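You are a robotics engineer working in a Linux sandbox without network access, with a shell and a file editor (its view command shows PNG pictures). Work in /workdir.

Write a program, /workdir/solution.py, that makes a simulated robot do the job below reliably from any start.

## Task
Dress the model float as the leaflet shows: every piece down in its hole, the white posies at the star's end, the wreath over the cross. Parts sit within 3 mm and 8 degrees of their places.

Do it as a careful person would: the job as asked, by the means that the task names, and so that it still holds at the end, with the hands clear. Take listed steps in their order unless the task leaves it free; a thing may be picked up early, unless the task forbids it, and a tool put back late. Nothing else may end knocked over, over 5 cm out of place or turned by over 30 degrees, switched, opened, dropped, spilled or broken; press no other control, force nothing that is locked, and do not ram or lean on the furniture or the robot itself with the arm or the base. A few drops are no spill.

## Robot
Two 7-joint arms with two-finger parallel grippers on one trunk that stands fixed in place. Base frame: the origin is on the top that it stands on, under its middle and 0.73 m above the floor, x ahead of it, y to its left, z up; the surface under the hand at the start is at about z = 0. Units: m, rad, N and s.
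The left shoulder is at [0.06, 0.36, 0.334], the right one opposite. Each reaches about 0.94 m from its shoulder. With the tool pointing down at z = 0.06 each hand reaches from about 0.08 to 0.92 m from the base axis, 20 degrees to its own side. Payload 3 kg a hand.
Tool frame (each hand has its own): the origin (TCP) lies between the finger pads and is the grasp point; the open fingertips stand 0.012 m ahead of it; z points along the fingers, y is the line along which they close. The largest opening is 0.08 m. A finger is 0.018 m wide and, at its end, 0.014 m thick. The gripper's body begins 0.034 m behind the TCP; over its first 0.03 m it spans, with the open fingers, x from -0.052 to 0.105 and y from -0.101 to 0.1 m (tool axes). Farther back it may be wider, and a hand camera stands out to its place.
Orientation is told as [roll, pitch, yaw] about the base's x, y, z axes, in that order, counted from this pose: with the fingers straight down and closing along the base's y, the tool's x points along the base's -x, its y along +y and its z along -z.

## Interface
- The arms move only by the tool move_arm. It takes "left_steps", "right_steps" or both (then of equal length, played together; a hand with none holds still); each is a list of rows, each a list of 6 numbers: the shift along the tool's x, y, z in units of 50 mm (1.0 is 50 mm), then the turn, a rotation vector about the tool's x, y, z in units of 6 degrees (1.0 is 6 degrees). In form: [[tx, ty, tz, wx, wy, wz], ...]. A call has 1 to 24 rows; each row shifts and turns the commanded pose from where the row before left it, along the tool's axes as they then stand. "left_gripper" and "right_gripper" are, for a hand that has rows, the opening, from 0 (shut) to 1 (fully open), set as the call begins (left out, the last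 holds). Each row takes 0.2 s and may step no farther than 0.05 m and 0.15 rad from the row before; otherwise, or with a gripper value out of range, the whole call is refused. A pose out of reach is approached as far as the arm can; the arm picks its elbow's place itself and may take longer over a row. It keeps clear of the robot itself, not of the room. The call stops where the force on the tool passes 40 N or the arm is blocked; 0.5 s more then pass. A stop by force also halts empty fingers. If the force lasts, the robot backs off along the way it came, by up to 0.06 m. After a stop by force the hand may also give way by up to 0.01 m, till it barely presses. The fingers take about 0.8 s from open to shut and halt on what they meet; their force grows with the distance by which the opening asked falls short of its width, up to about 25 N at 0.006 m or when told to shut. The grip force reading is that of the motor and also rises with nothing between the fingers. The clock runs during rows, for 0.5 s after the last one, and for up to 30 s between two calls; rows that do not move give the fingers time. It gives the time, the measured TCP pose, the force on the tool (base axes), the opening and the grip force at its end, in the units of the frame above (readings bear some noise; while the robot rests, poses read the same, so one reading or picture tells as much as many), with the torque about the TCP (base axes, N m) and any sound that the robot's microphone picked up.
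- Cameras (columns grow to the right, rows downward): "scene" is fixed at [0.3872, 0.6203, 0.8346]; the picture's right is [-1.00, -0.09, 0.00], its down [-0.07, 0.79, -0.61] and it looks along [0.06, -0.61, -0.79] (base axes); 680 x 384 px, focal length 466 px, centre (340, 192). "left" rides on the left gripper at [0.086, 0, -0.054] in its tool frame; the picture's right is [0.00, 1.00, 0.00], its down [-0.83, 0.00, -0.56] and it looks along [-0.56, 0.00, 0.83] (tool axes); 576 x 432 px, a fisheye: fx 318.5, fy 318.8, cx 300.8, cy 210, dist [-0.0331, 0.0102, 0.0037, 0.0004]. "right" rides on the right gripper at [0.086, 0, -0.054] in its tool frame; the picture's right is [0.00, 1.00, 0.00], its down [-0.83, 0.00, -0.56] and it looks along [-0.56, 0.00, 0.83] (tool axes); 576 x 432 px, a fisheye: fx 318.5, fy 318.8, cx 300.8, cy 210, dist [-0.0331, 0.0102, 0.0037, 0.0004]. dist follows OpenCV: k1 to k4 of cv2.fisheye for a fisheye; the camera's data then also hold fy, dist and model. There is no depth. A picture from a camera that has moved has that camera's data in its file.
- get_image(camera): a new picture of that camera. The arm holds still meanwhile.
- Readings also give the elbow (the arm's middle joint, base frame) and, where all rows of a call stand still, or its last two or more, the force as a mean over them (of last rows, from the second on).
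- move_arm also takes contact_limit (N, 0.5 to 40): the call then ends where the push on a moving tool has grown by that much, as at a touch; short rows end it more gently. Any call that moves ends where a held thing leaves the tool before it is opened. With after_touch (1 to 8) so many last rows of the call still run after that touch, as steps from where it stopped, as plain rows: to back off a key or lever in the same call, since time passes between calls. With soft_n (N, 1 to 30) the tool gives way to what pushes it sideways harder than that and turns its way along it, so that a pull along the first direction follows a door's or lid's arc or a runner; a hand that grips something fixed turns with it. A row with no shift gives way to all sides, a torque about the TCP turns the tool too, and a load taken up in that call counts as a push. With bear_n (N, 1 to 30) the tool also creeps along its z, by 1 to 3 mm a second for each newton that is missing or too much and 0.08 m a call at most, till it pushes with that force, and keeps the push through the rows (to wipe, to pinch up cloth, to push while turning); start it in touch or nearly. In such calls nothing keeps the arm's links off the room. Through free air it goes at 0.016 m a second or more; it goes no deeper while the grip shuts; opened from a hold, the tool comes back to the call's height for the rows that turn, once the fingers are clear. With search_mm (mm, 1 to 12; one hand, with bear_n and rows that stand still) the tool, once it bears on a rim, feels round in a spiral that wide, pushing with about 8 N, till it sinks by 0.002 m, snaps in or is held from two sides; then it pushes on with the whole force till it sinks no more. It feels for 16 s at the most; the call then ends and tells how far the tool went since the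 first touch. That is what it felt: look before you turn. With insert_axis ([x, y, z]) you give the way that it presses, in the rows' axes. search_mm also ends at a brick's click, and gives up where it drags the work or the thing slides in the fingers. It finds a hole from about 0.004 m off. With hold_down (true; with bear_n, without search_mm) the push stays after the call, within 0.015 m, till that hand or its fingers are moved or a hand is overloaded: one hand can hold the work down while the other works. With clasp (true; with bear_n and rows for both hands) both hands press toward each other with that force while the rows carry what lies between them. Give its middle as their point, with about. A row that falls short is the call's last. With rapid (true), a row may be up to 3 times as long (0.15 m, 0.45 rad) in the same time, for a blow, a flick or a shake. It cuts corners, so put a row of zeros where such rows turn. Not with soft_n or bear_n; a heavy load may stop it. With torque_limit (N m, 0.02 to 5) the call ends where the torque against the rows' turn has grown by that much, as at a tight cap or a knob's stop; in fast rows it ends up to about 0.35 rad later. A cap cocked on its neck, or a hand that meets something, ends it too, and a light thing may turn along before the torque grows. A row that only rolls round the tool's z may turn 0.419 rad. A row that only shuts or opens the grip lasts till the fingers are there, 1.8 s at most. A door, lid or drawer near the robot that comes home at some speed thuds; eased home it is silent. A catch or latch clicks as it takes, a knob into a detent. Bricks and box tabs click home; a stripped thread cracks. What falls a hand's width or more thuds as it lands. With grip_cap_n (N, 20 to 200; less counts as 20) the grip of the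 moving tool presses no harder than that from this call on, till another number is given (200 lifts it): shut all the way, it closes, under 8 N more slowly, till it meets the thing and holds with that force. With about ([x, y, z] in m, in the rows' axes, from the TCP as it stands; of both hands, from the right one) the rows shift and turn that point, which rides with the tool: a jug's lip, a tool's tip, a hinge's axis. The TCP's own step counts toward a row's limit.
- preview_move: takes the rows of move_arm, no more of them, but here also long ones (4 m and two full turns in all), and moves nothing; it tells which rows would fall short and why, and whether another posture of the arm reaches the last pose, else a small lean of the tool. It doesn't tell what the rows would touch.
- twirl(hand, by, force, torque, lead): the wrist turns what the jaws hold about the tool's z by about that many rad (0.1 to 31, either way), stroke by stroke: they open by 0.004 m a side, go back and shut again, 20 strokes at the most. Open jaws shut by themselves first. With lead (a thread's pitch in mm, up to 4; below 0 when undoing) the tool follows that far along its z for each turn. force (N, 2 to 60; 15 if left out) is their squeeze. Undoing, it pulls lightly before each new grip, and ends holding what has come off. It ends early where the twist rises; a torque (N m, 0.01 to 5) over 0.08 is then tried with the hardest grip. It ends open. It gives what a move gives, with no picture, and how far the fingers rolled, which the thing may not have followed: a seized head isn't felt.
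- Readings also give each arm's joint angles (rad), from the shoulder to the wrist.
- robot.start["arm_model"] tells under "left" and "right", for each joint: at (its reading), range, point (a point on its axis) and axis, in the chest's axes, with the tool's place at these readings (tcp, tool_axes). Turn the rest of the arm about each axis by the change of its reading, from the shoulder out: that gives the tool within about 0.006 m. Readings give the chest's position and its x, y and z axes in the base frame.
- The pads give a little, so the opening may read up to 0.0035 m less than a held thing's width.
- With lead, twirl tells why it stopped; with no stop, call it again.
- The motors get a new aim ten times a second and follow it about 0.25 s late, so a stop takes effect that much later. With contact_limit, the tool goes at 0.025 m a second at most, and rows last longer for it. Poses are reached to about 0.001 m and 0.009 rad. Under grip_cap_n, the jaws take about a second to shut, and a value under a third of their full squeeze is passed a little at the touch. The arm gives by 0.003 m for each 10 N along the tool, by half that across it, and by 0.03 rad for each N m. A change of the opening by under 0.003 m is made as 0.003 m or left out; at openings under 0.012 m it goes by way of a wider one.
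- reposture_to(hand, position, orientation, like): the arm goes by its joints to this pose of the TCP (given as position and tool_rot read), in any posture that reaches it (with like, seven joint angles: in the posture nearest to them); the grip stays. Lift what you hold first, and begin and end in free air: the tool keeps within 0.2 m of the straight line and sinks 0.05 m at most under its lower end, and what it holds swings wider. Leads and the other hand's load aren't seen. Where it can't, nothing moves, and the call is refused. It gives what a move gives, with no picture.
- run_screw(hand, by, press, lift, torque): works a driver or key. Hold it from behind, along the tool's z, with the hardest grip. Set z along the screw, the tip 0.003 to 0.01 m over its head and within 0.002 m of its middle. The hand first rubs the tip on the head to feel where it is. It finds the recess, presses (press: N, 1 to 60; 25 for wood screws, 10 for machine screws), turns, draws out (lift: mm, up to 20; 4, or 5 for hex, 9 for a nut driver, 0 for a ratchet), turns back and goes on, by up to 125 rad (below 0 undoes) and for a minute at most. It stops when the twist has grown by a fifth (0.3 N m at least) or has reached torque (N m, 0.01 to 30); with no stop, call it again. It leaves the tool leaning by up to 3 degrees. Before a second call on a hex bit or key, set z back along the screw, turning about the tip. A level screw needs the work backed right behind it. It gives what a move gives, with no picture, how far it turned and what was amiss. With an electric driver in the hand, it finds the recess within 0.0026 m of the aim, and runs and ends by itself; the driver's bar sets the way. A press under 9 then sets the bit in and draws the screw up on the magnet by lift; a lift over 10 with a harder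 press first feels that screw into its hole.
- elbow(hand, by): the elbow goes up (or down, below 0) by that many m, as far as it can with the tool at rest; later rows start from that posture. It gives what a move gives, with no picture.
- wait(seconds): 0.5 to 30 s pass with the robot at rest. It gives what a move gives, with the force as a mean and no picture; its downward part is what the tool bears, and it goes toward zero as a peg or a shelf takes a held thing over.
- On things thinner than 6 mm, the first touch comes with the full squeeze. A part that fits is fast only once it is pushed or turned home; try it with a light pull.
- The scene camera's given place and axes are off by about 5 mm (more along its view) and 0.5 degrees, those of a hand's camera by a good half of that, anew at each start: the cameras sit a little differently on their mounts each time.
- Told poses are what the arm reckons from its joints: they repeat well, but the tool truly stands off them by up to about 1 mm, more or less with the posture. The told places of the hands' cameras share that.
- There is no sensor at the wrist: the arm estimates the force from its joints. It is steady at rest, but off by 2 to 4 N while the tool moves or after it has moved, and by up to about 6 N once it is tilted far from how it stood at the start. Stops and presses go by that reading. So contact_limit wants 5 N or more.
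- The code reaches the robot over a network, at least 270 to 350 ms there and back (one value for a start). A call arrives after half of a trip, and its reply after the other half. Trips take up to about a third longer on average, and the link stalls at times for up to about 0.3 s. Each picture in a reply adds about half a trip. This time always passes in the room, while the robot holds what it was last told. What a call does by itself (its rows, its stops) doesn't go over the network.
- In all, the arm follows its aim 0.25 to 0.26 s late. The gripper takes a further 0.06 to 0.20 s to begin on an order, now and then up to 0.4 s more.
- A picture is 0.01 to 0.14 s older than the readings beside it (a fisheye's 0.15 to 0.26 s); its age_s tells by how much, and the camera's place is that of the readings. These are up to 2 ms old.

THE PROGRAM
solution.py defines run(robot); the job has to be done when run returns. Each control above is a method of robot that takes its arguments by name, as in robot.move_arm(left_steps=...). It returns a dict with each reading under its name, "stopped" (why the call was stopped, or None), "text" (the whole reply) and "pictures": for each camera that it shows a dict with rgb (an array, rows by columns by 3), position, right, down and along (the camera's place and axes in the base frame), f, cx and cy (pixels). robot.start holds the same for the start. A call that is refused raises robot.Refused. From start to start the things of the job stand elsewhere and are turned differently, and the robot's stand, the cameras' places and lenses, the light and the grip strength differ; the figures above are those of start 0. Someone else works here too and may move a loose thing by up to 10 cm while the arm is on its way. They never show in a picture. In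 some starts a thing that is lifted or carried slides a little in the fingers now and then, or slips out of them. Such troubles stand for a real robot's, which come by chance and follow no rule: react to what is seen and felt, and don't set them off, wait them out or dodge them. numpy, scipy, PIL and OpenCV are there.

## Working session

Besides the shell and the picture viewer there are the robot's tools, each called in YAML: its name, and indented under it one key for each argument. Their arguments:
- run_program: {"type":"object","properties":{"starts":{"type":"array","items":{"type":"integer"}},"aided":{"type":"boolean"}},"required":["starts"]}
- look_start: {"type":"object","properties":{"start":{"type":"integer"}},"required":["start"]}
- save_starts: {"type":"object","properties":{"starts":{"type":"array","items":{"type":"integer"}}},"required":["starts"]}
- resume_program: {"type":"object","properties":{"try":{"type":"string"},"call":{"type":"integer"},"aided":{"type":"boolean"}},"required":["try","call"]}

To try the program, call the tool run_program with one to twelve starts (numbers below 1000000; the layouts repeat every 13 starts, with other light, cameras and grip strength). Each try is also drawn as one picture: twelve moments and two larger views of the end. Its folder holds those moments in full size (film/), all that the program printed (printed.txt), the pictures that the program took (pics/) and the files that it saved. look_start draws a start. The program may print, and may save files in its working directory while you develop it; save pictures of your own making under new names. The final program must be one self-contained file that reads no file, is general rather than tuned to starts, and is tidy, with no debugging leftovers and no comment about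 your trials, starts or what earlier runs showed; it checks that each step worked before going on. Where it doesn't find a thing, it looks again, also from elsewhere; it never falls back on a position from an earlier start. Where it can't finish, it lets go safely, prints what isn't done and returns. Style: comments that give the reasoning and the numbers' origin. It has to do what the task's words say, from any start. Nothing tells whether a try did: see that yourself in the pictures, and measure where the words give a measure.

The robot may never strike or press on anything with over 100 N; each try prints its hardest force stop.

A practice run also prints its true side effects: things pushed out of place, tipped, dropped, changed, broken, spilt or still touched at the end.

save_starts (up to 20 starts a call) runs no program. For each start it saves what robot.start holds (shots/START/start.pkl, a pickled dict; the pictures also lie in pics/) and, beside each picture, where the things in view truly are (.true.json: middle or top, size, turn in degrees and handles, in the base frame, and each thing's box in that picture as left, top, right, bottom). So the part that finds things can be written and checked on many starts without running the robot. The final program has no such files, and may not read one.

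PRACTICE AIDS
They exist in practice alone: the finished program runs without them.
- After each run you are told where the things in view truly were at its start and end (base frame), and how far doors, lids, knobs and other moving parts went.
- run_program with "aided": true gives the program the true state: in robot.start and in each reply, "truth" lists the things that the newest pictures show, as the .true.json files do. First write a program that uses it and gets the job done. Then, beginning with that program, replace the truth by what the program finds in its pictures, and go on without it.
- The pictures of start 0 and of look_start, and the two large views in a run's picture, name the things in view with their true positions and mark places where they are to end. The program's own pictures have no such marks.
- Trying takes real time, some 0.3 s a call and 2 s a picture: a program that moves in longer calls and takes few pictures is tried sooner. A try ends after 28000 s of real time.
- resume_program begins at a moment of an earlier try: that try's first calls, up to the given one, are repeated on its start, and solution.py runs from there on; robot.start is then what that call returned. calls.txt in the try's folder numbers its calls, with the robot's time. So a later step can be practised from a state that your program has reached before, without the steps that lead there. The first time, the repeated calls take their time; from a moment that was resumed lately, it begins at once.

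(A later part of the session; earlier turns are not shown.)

View /workdir/pics/a.png

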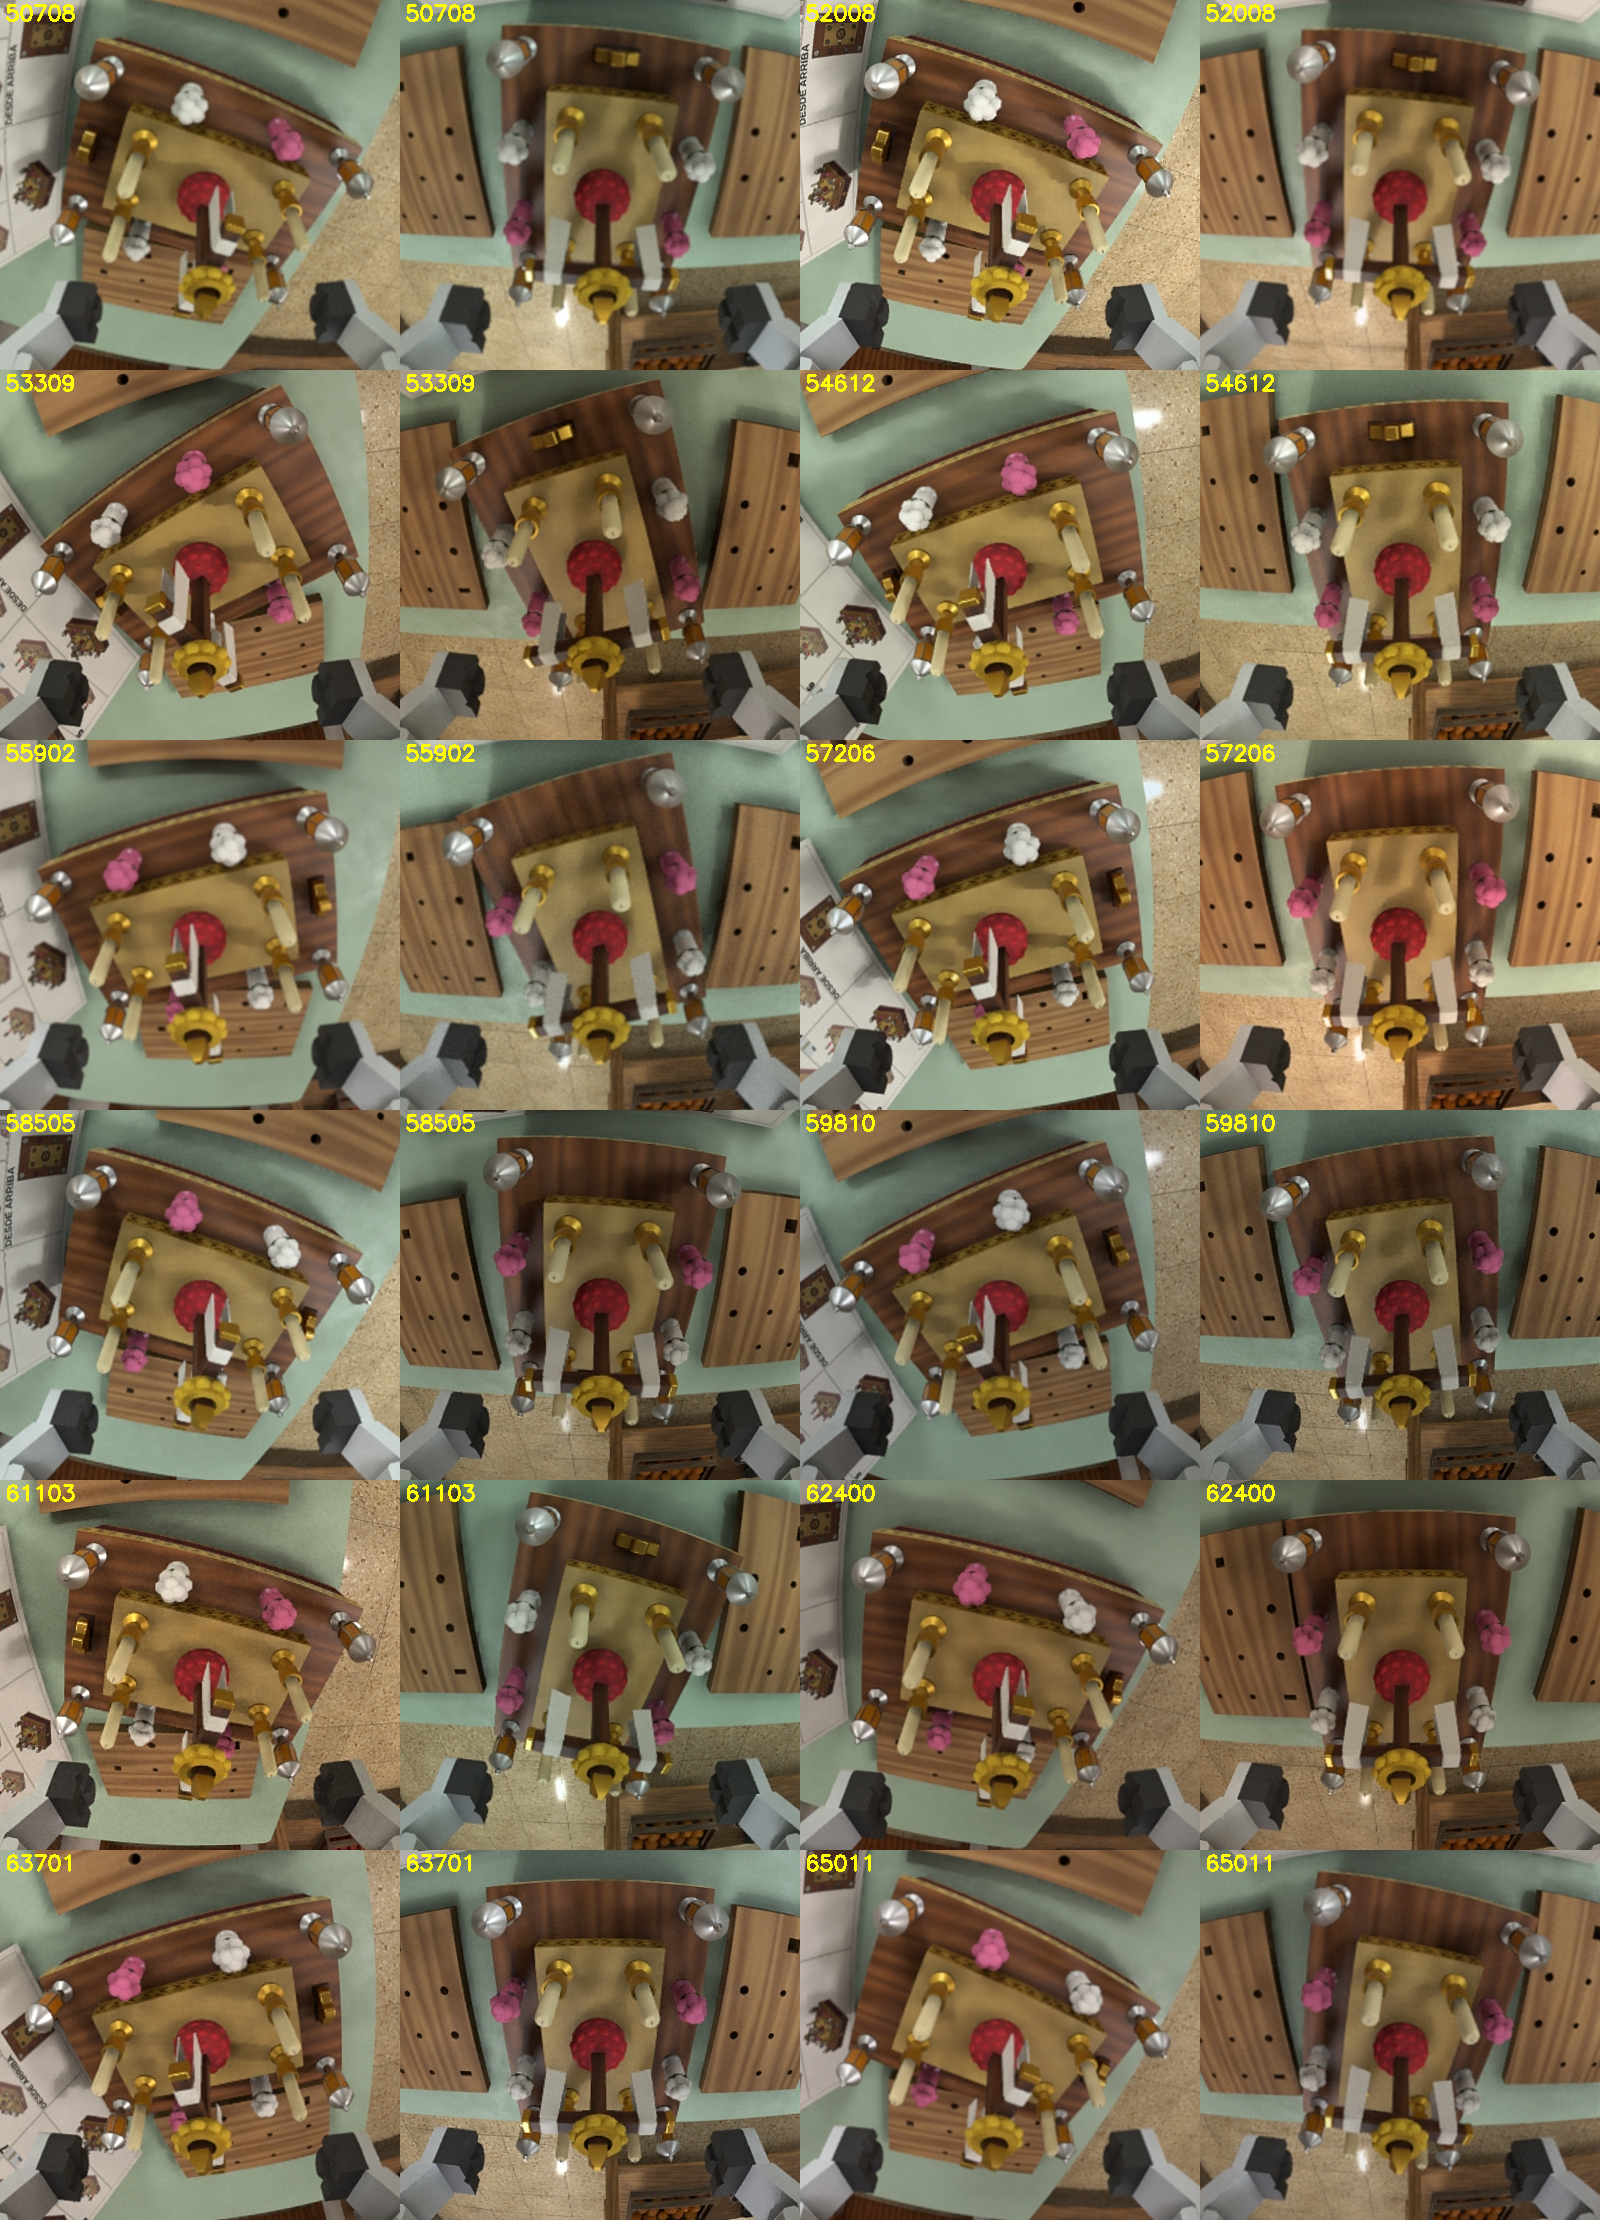

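```bash
cd /workdir && ls runs/041_start50708 | head -20; ls dev; cat dev/strip.py | head -50; cat dev/near.py | head -40
```

```text
calls.txt
film
film.png
pics
printed.txt
solution.py
ba.py
base.py
before.sh
bleft.pkl
bound.pkl
bright.pkl
c1.py
c2.py
c3.py
cal.pkl
cal.py
cal9r.npy
calls.py
carry.py
carry2.py
colours.pkl
d1.py
d2.py
drops.py
drops0.txt
ends.py
f1.py
f2.py
f3.py
f4.py
f5.py
f6.py
f7.py
foot.py
geo.py
h1.py
h2.py
h3.py
h4.py
hook.py
kin0.py
lg.sh
m1.py
m9.pkl
map.py
meas038.py
meas039.py
meas040.py
mkfresh.py
mkres.py
mo.py
mont.py
near.py
ov.py
p1.py
p2.py
p3.py
p4.py
p5.py
p6.py
p7.py
prof.py
r1.py
r2.py
resurvey.py
s1.py
scene0.pkl
scene1.pkl
scene10.pkl
scene11.pkl
scene12.pkl
scene2.pkl
scene22.pkl
scene3.pkl
scene4.pkl
scene5.pkl
scene6.pkl
scene7.pkl
scene8.pkl
show.sh
sim.py
simrake.py
slides.py
slides2.py
slides3.py
slips.py
stats.py
strip.py
sub.py
t.py
t1.py
t2.py
t20.py
t21.py
t22.py
t23.py
t24.py
t25.py
t26.py
t27.py
t28.py
t3.py
t4.py
t5.py
t6.py
t7.py
t8.py
t9.py
tail.py
tail_rake.py
util.py
w1.py
w2.py
w3.py
w4.py
w5.py
w6.py
x1.py
x2.py
x3.py
x4.py
y1.py
y10.py
y11.py
y2.py
y3.py
y4.py
y5.py
y6.py
y7.py
y8.py
y9.py
z1.py
z2.py
z3.py
z4.py
z5.py
z6.py
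z7.py
# contact sheet of near views (camera lower than zmax) between two times: RUN t0 t1 [zmax] [every]
import sys,glob,cv2,json,numpy as np
run,t0,t1=sys.argv[1],float(sys.argv[2]),float(sys.argv[3]); zmax=float(sys.argv[4]) if len(sys.argv)>4 else .3; ev=int(sys.argv[5]) if len(sys.argv)>5 else 1
g=[l.split() for l in open(f'runs/{run}/calls.txt') if 'get_image' in l]
fs=[f for f in sorted(glob.glob(f'runs/{run}/pics/*.png'),key=lambda f:int(f.split('/')[-1].split('_')[0])) if not f.split('/')[-1].startswith('000')]
ims=[]
for c,f in zip(g,fs):
    j=json.load(open(f[:-4]+'.json'))
    if t0<=float(c[1])<=t1 and j['position'][2]<zmax:
        im=cv2.resize(cv2.imread(f),None,fx=.5,fy=.5); cv2.putText(im,f"c{c[0]} {c[1]}s {f.split('_')[-1][0]}",(5,15),0,.5,(0,255,255),2); ims.append(im)
ims=ims[::ev]; print(len(ims))
cols=6;H,W=ims[0].shape[:2]
o=np.zeros((H*((len(ims)+cols-1)//cols),W*cols,3),np.uint8)
for k,i in enumerate(ims): o[H*(k//cols):H*(k//cols)+H,W*(k%cols):W*(k%cols)+W]=i
cv2.imwrite('pics/a.png',o)
import sys,glob,cv2,numpy as np
def pics(run):
    calls=[l.split() for l in open(f'runs/{run}/calls.txt')]
    fs=sorted(glob.glob(f'runs/{run}/pics/*.png'),key=lambda f:int(f.split('/')[-1].split('_')[0]))
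    g=[c for c in calls if c[3]=='get_image']
    return g,[f for f in fs if not f.split('/')[-1].startswith('000')]
ims=[]
for a in sys.argv[1:]:
    run,call,b,n=a.split(':'); g,fs=pics(run); print(run,len(g),len(fs))
    k=sum(int(c[0])<int(call) for c in g); off=len(fs)-len(g)
    for i in range(k-int(b),k+int(n)):
        im=cv2.resize(cv2.imread(fs[i+off]),None,fx=.68,fy=.68); cv2.putText(im,f"{run[-3:]} c{g[i][0]} {g[i][1]}s {fs[i+off].split('_')[-1][0]}",(5,20),0,.6,(0,255,255),2); ims.append(im)
cols=4;H,W=ims[0].shape[:2]
o=np.zeros((H*((len(ims)+cols-1)//cols),W*cols,3),np.uint8)
for k,i in enumerate(ims): o[H*(k//cols):H*(k//cols)+H,W*(k%cols):W*(k%cols)+W]=i
cv2.imwrite('pics/a.png',o)
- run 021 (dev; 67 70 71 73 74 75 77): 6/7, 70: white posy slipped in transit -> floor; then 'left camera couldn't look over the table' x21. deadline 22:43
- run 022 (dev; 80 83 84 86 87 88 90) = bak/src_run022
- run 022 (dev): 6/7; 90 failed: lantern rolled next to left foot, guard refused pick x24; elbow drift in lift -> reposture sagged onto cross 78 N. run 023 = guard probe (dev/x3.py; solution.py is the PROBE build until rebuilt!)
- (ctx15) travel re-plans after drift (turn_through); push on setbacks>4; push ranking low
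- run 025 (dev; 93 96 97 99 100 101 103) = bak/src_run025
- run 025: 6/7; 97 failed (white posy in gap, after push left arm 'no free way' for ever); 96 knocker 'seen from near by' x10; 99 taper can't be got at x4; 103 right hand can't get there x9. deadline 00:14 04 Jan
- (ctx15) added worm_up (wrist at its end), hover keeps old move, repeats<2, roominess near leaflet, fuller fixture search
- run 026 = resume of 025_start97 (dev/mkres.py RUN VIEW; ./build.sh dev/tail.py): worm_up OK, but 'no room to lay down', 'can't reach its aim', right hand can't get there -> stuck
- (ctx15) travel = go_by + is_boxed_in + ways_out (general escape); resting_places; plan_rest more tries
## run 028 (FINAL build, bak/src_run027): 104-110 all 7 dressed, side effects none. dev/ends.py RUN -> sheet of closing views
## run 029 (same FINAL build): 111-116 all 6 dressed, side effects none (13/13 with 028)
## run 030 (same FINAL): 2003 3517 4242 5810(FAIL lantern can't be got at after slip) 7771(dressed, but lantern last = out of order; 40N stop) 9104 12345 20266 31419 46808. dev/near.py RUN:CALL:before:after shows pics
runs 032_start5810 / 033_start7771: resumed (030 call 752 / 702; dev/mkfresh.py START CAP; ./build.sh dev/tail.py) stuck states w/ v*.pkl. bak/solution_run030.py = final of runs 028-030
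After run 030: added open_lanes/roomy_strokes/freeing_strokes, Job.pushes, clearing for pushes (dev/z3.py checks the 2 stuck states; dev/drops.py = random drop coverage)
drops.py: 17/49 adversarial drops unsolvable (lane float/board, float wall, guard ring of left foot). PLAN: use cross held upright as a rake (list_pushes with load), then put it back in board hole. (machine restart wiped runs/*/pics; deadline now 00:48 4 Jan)
```

```bash
cd /workdir; for s in 50708 54612 58505 52008; do echo == $s; grep -n wait runs/041_start$s/calls.txt | head; tail -1 runs/041_start$s/calls.txt; done; cat dev/meas040.py | head -40; python dev/strip.py 041_start50708 0 2500 0.45 6; cp pics/a.png pics/o50708.png; python dev/strip.py 041_start54612 0 2500 0.45 6; cp pics/a.png pics/o54612.png
```

```text
== 50708
126:126 257.4 s wait
1028:1028 1755.4 s wait
1140 1933.0 s reposture_to
== 54612
145:145 305.0 s wait
1148 2062.0 s reposture_to
== 58505
180:180 316.3 s wait
860 1369.6 s reposture_to
== 52008
894 1464.3 s reposture_to
from lib import *
K=dict(w='white posy',p='pink posy',k='knocker',c='candlestick',t='taper',l='lantern',x='cross',r='wreath')
D='''33809 417 -4 -28|w 323 -7|p 367 75|k 358 -116 152|c 353 -52|c 422 75|t 354 -52|l 285 -77|l 431 -155|t 481 43|x 418 -5 153|r 418 -4|p 513 -3|w 469 -84|t 422 75|c 414 -83
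35112 455 10 -41|w 488 -79|p 548 -9|k 372 -86 -41|c 434 -67|c 382 -22|t 383 -22|l 475 160|l 309 -32|t 434 -67|x 455 10 140|r 456 10|p 422 99|w 362 29|t 527 42|c 528 43
36411 413 -17 124|w 498 -60|p 422 -112|k 518 55 -56|c 454 52|c 493 -5|t 493 -5|l 566 -14|l 471 122|t 374 -86|x 413 -17 124|r 413 -17|p 329 26|w 405 77|t 335 -31|c 374 -86
37706 429 18 138|w 521 -4|p 336 39|k 513 113 138|c 502 49|c 452 94|t 502 49|l 576 57|l 452 168|t 452 94|x 429 17 138|r 430 18|p 460 -72|w 398 107|t 356 -13|c 406 -58
39005 384 -36 130|w 366 56|p 295 -3|k 480 46 -49|c 417 35|c 460 -16|t 460 -16|l 535 -18|l 427 108|t 350 -109|x 383 -37 130|r 384 -35|p 403 -130|w 473 -69|t 307 -56|c 351 -109
40308 422 -3 -50|w 439 -97|p 510 -38|k 324 -84 131|c 344 -23|c 388 -75|t 344 -23|l 271 -20|l 377 -149|t 388 -75|x 421 -4 130|r 422 -4|p 404 90|w 333 31|t 499 17|c 456 69
41602 399 -36 150|w 351 45|p 305 -33|k 463 74 -30|c 465 9|c 406 44|t 466 9|l 391 115|l 534 32|t 406 44|x 399 -36 149|r 399 -36|p 448 -118|w 494 -38|t 333 -80|c 392 -116
42910 433 10 143|w 394 96|p 339 23|k 509 112 -37|c 449 88|c 504 48|t 504 48|l 575 62|l 423 -141|t 363 -27|x 433 9 144|r 433 10|p 472 -76|w 526 -3|t 416 -68|c 417 -68
44201 406 -5 134|w 381 87|p 314 23|k 497 84 135|c 378 -79|c 481 21|t 434 69|l 554 25|l 439 143|t 481 21|x 406 -6 135|r 405 -6|p 431 -97|w 497 -33|t 378 -80|c 434 70
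45500 446 -24 136|w 538 -49|p 355 1|k 535 67 136|c 473 51|c 521 4|t 522 4|l 595 9|l 475 125|t 473 51|x 446 -24 135|r 447 -24|p 474 -114|w 419 67|t 372 -52|c 420 -100
48104 434 13 140|w 400 102|p 340 32|k 516 110 139|c 506 46|c 454 91|t 506 46|l 579 56|l 289 -29|t 454 91|x 433 13 139|r 434 13|p 468 -75|w 527 -6|t 361 -19|c 361 -19
49407 420 43 132|w 399 135|p 441 -50|k 515 127 132|c 451 116|c 496 66|t 496 66|l 570 65|l 459 189|t 451 116|x 419 43 131|r 419 43|p 330 74|w 509 11|t 343 19|c 388 -31'''
for line in D.split('\n'):
    h,*ps=[x.split() for x in line.split('|')]; x,y,a=map(float,h[1:]); F=flat_pose(x*MM,y*MM,0,a*DEG)
    e=[(min(np.linalg.norm((F@q.T)[:2,3]/MM-(float(p[1]),float(p[2]))) for q in PLACES if q.kind==K[p[0]]),K[p[0]]) for p in ps]
    print(h[0],'worst %.1f mm (%s)'%max(e),'turn',max(abs((float(p[3])-a+90)%180-90) for p in ps if len(p)>3))
54
50
```

```bash
cd /workdir && grep -n "^def run" -A75 solution.py; grep -n "def dress" -A70 solution.py | head -150
```

```text
2607:def run(robot):
2608-    Job(robot).run()
```

View /workdir/pics/o50708.png

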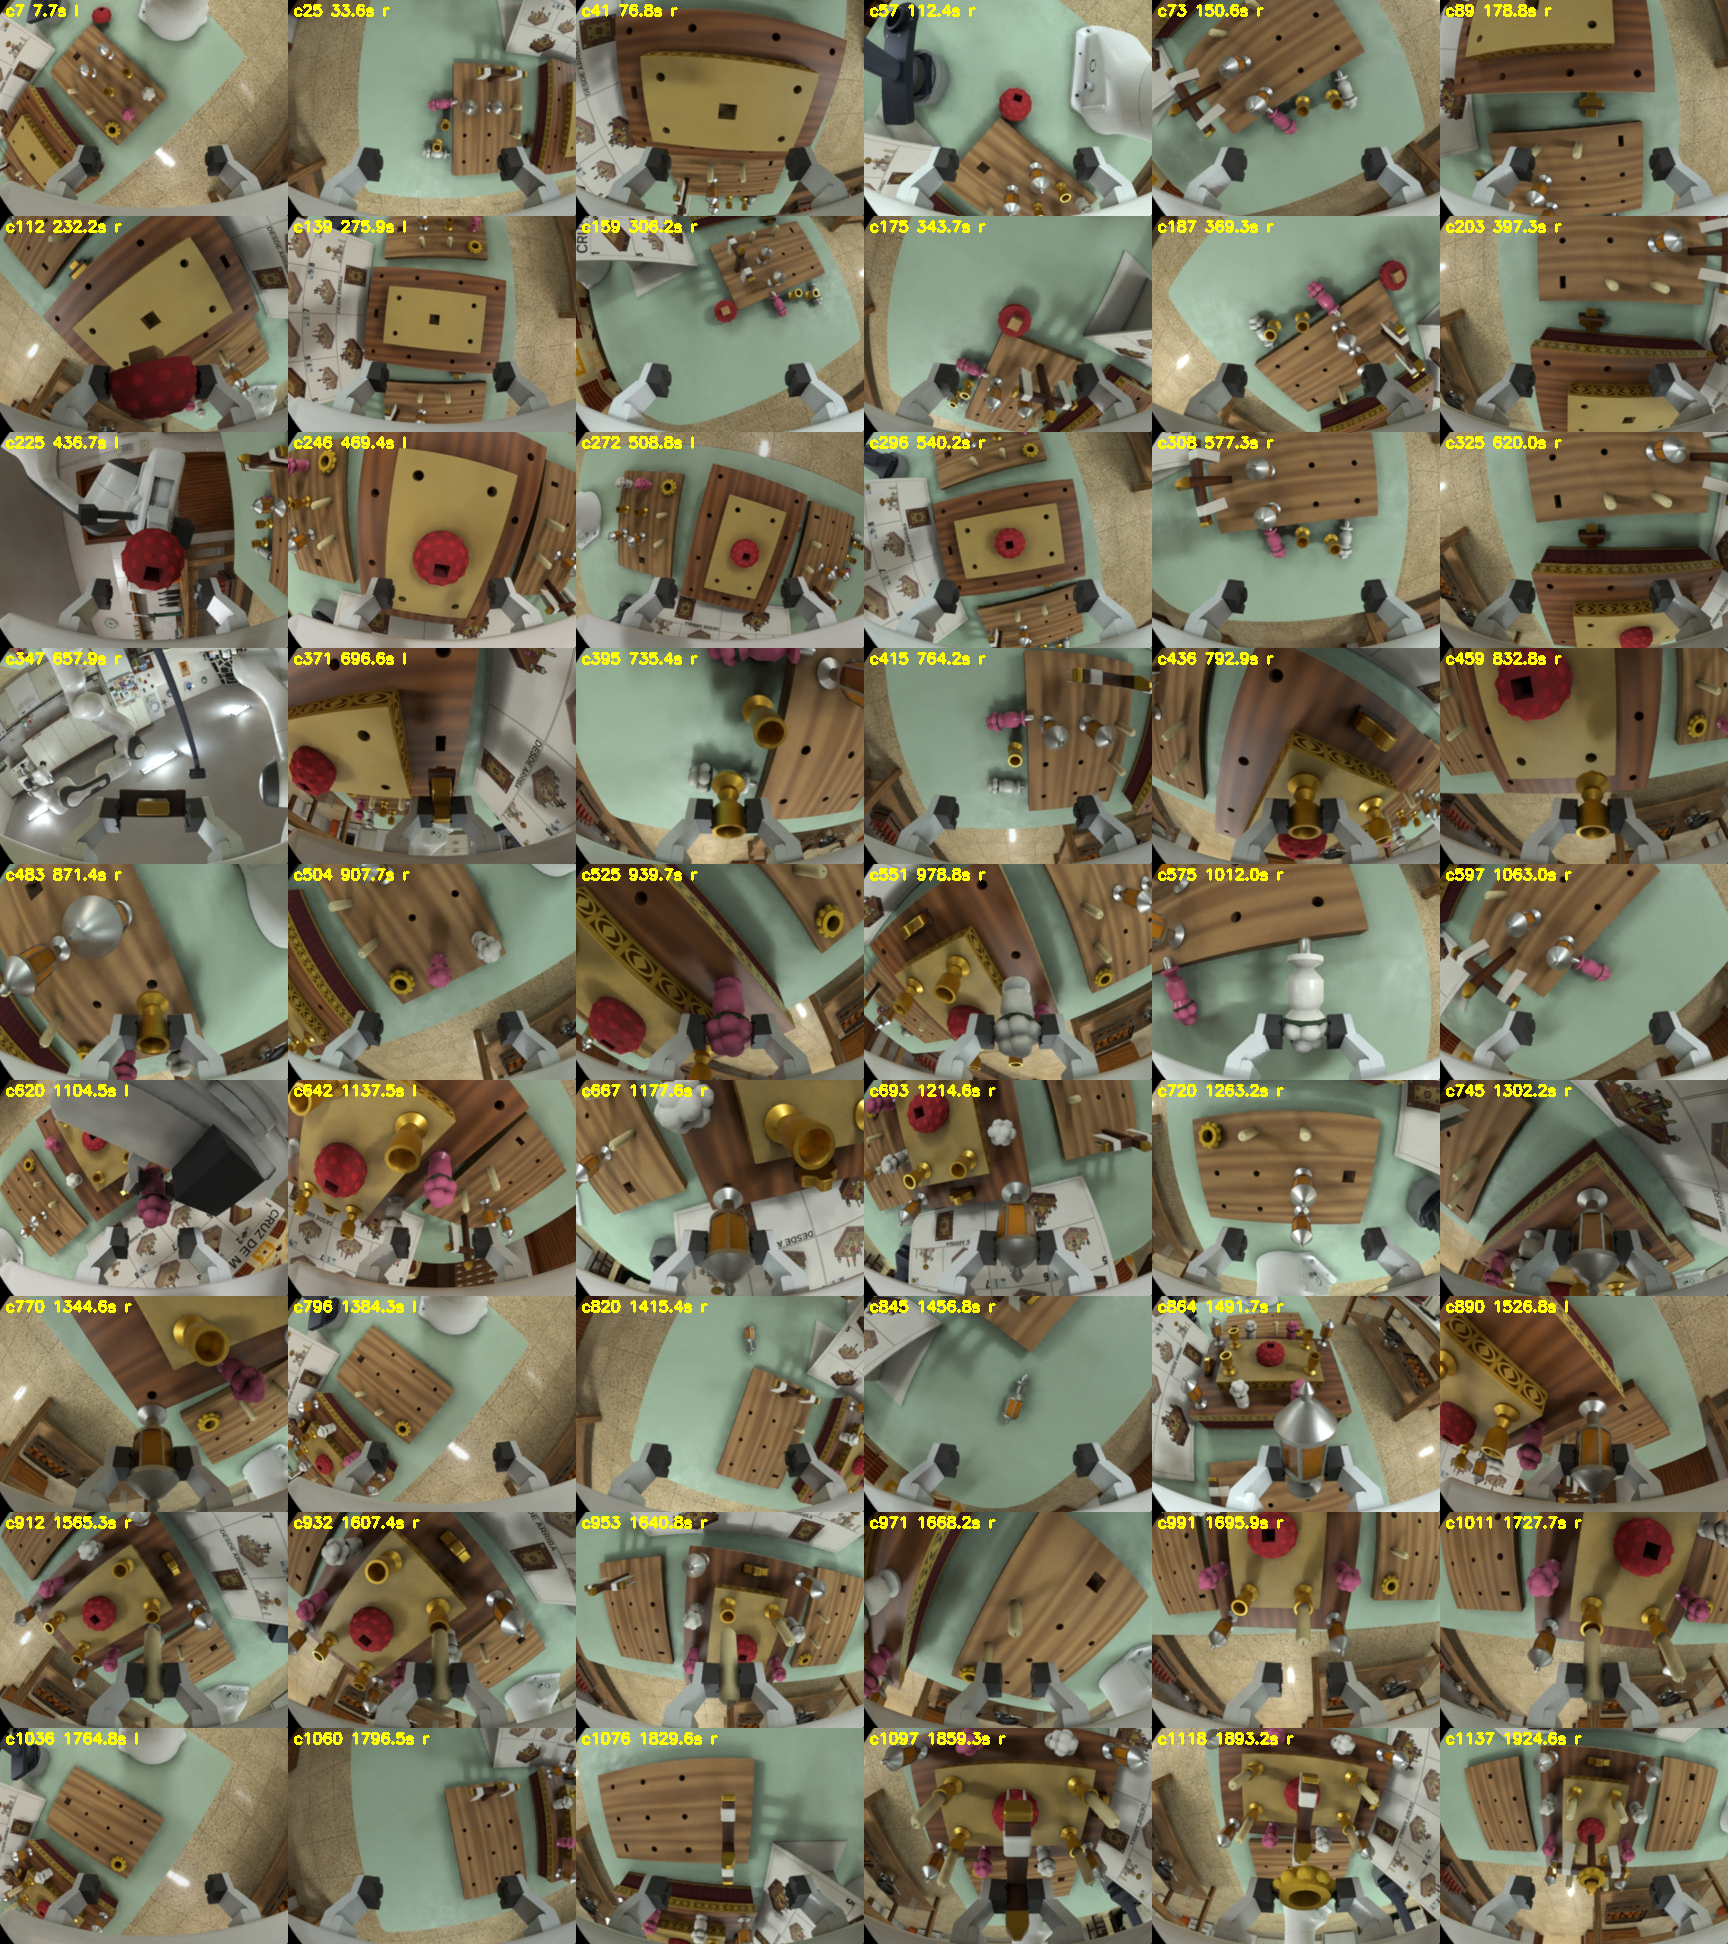

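View /workdir/pics/o54612.png

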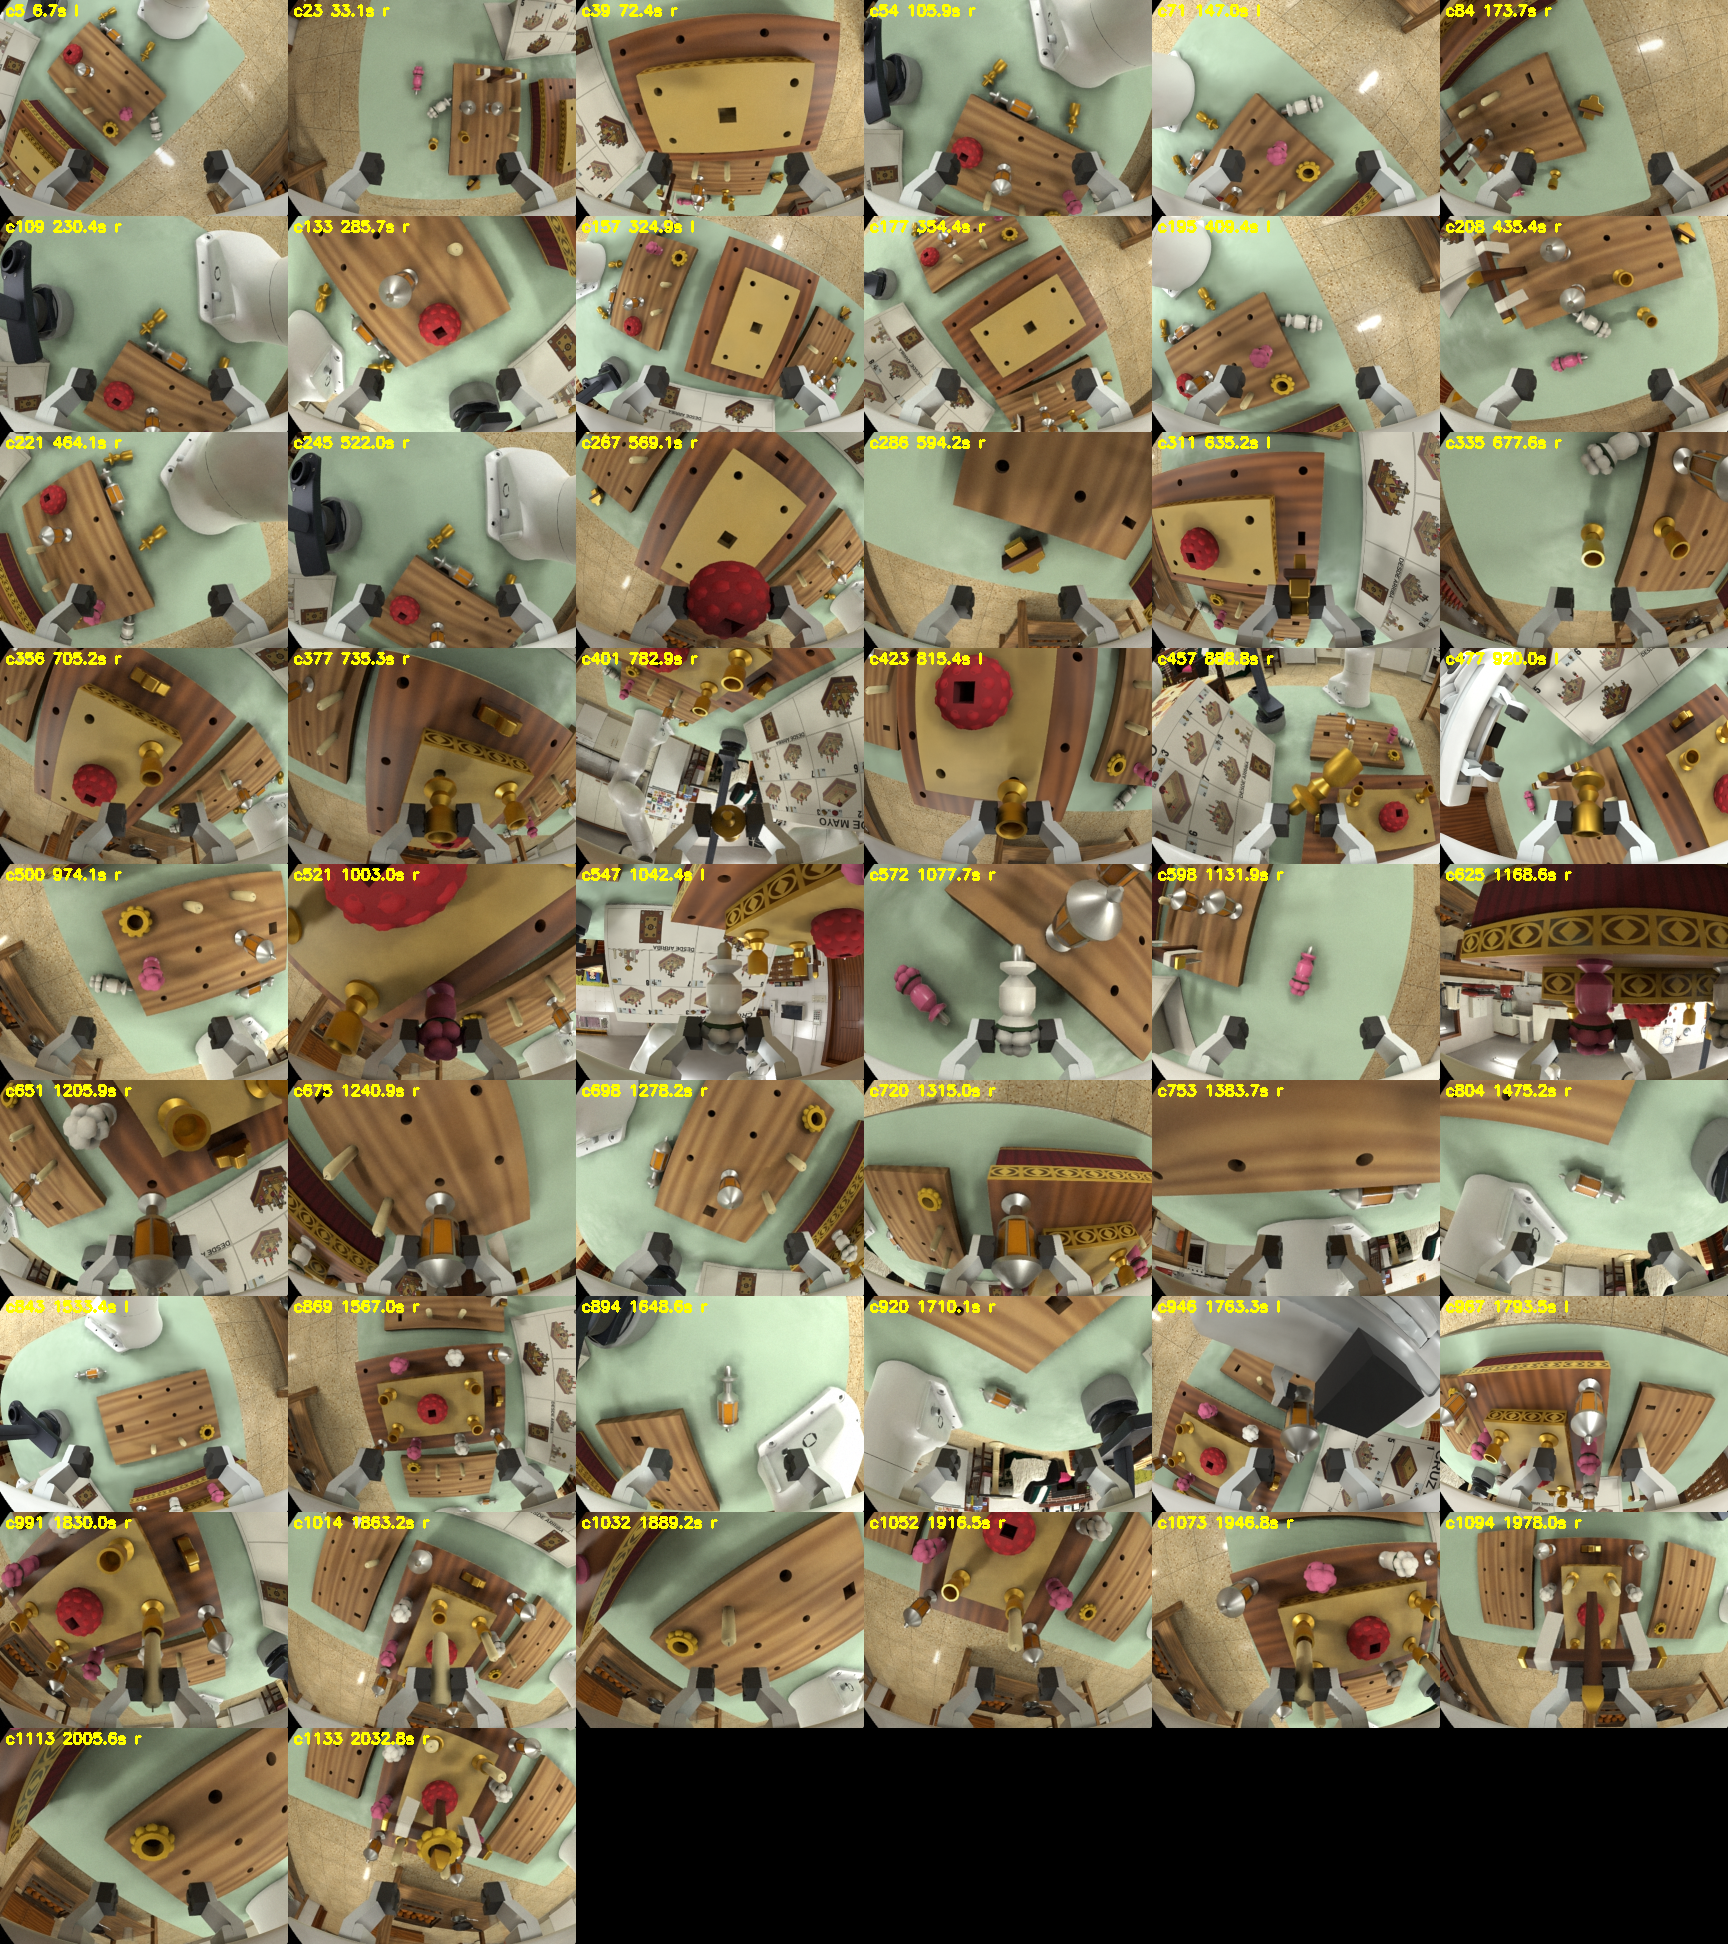

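```bash
cd /workdir && python dev/near.py 041_start50708:126:2:2 041_start50708:1028:2:2 041_start54612:145:2:2 041_start58505:180:2:2 && cp pics/a.png pics/slips041.png; sed -n 2490,2608p solution.py
```

```text
041_start50708 321 321
041_start50708 321 321
041_start54612 299 299
041_start58505 241 241
                arm.tap_for_hole(tool)
            else:
                arm.feel_for_hole()
        self.look(arm, expected=goal)
        load.tries.pop(0)
        # With its pin half way in, it drops home by itself; the spiral may have left it leaning in the pads.
        miss = inv(goal) @ arm.held.T
        if miss[2, 3] > 6.5 * MM or np.linalg.norm(miss[:2, 3]) > 8 * MM or miss[2, 2] < np.cos(15 * DEG):
            arm.withdraw(raised(arm.tool, depth + 0.02))
            raise Hitch(f"the {load.kind} doesn't go into its place")
        self.let_go(arm, goal, near)
        scene.seat(place)

    def let_go(self, arm, goal, near):
        """Open as wide as there is room for, centre the fingers on the piece so that neither hooks it, and lift them off."""
        load, arm.load = arm.load, None
        piece = inv(arm.tool) @ goal
        centred = arm.tool @ pose(spot(piece, UP * inv(piece)[2, 3]) * (0, 1, 0))
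        openings = np.minimum(load.opening + np.array([0, 5, 10]) * MM, OPEN)
        roomy = clearance(near, np.array([raised(centred, 2 * MM)] * 3), openings) >= 3 * MM
        own = carry(inv(centred) @ goal, load.model.cloud)  # too wide, the fingers would hold the cross by its drapes
        roomy &= [Model(gripper_solids(opening), spacing=None).distance(own).min() > 2 * MM for opening in openings]
        arm.grip(openings[roomy].max(initial=load.opening))
        arm.follow([centred, raised(centred, 0.05)], 0.0125, preview=False)
        if self.scene.shows(load.kind, goal, self.look(arm)):
            return
        arm.grip(0)
        if arm.width < THINNEST:
            raise Trouble(f"the {load.kind} didn't stay in its place")
        arm.load = load
        self.look(arm)
        raise Hitch(f"the {load.kind} has clung to a finger")

    # ------------------------------------------------------------ the whole

    def due(self, step):
        """The step's open places that can be filled; after three setbacks another one comes first."""
        seated = self.scene.seated
        places = [place for place in PLACES if place.step == step and place not in seated and (not place.on or place.on in seated)]
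        turn = self.setbacks // 3 % max(len(places), 1)
        return places[turn:] + places[:turn]

    def pass_on(self, places):
        """Bring a load a step nearer to one of the places, or lay it down. Gives whether there was one."""
        if arm := next((arm for arm in self.arms if arm.load), None):
            wanted = arm.load.doubts < DOUBTS and arm.load.tries and any(place.kind == arm.load.kind for place in places)
            if wanted and (choice := self.choose_place(arm, arm.load, places)):
                self.seat(arm, *choice)
            elif wanted and (meetings := plan_handover(arm, arm.load, self.scene)):
                self.hand_over(arm, *meetings[RANDOM.integers(len(meetings)) if self.setbacks else 0])
            else:
                self.lay_down(arm)
        return arm is not None

    def advance(self, places):
        """Do the next thing toward filling one of the places."""
        scene = self.scene
        if self.pass_on(places):
            return
        pieces = [piece for piece in scene.loose if any(piece.kind == place.kind for place in places)]
        if not pieces:
            self.setbacks += PATIENCE // 3  # three surveys that don't show it are enough
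            raise Trouble(f"no {places[0].kind} is to be seen")
        move = self.choose_rescue(places) or self.choose_pick(pieces, places, self.arms)
        # A tight pick may be what failed, and any pick once the setbacks go on. So after every
        # other setback one push comes first, or up to three while the pick stays tight.
        if isinstance(move, Pick) and self.setbacks % 2 and self.shoves < (3 if move.margin < 3 * MM else int(self.setbacks > 4)):
            move = self.choose_push(move.piece, self.arms) or move
        for piece in pieces:
            move = move or self.choose_push(piece, self.arms) or self.choose_clearing(piece)
        if isinstance(move, Pick):
            self.take(move, places if move.piece in pieces else [])
        elif move:
            self.shoves += 1
            self.push(move)
        elif raking := next(filter(None, map(self.choose_rake, pieces)), None):
            self.rake(*raking)
        else:
            self.search(pieces[0].centre)
            raise Hitch(f"the {pieces[0].kind} can't be got at")

    def fill(self, step):
        """Fill the places of one step of the leaflet. After a trouble, and after every fourth hitch, the table is surveyed anew."""
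        self.setbacks, self.tried, moves = 0, [], 0
        while self.setbacks < PATIENCE and moves < 3 * PATIENCE:
            try:
                if not self.sure:
                    self.survey()
                if not (places := self.due(step)):
                    return
                self.advance(places)
                moves += 1
                if len(self.due(step)) < len(places):
                    self.setbacks, self.tried, moves = 0, [], 0
            except (Trouble, ValueError) as trouble:  # the latter is a fit that had nothing to go by
                print(f"Setback: {trouble}.")
                self.setbacks, self.shoves = self.setbacks + 1, 0
                self.sure = self.sure and isinstance(trouble, Hitch) and self.setbacks % 4 > 0

    def run(self):
        for _ in range(ROUNDS):
            for step in sorted({place.step for place in PLACES}):
                self.fill(step)
            with contextlib.suppress(Trouble):
                if self.scene and self.inspect():
                    break
            self.sure = False
        for arm in self.arms:
            with contextlib.suppress(Trouble):
                if arm.load:
                    self.lay_down(arm)
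            with contextlib.suppress(Trouble):
                self.park(arm, arm.other.tool, UNSEEN)
        left_open = [place.kind for place in PLACES if not self.scene or place not in self.scene.seated]
        print("Not in place: " + ", ".join(left_open) + "." if left_open else "The float is dressed.")


def run(robot):
    Job(robot).run()
```

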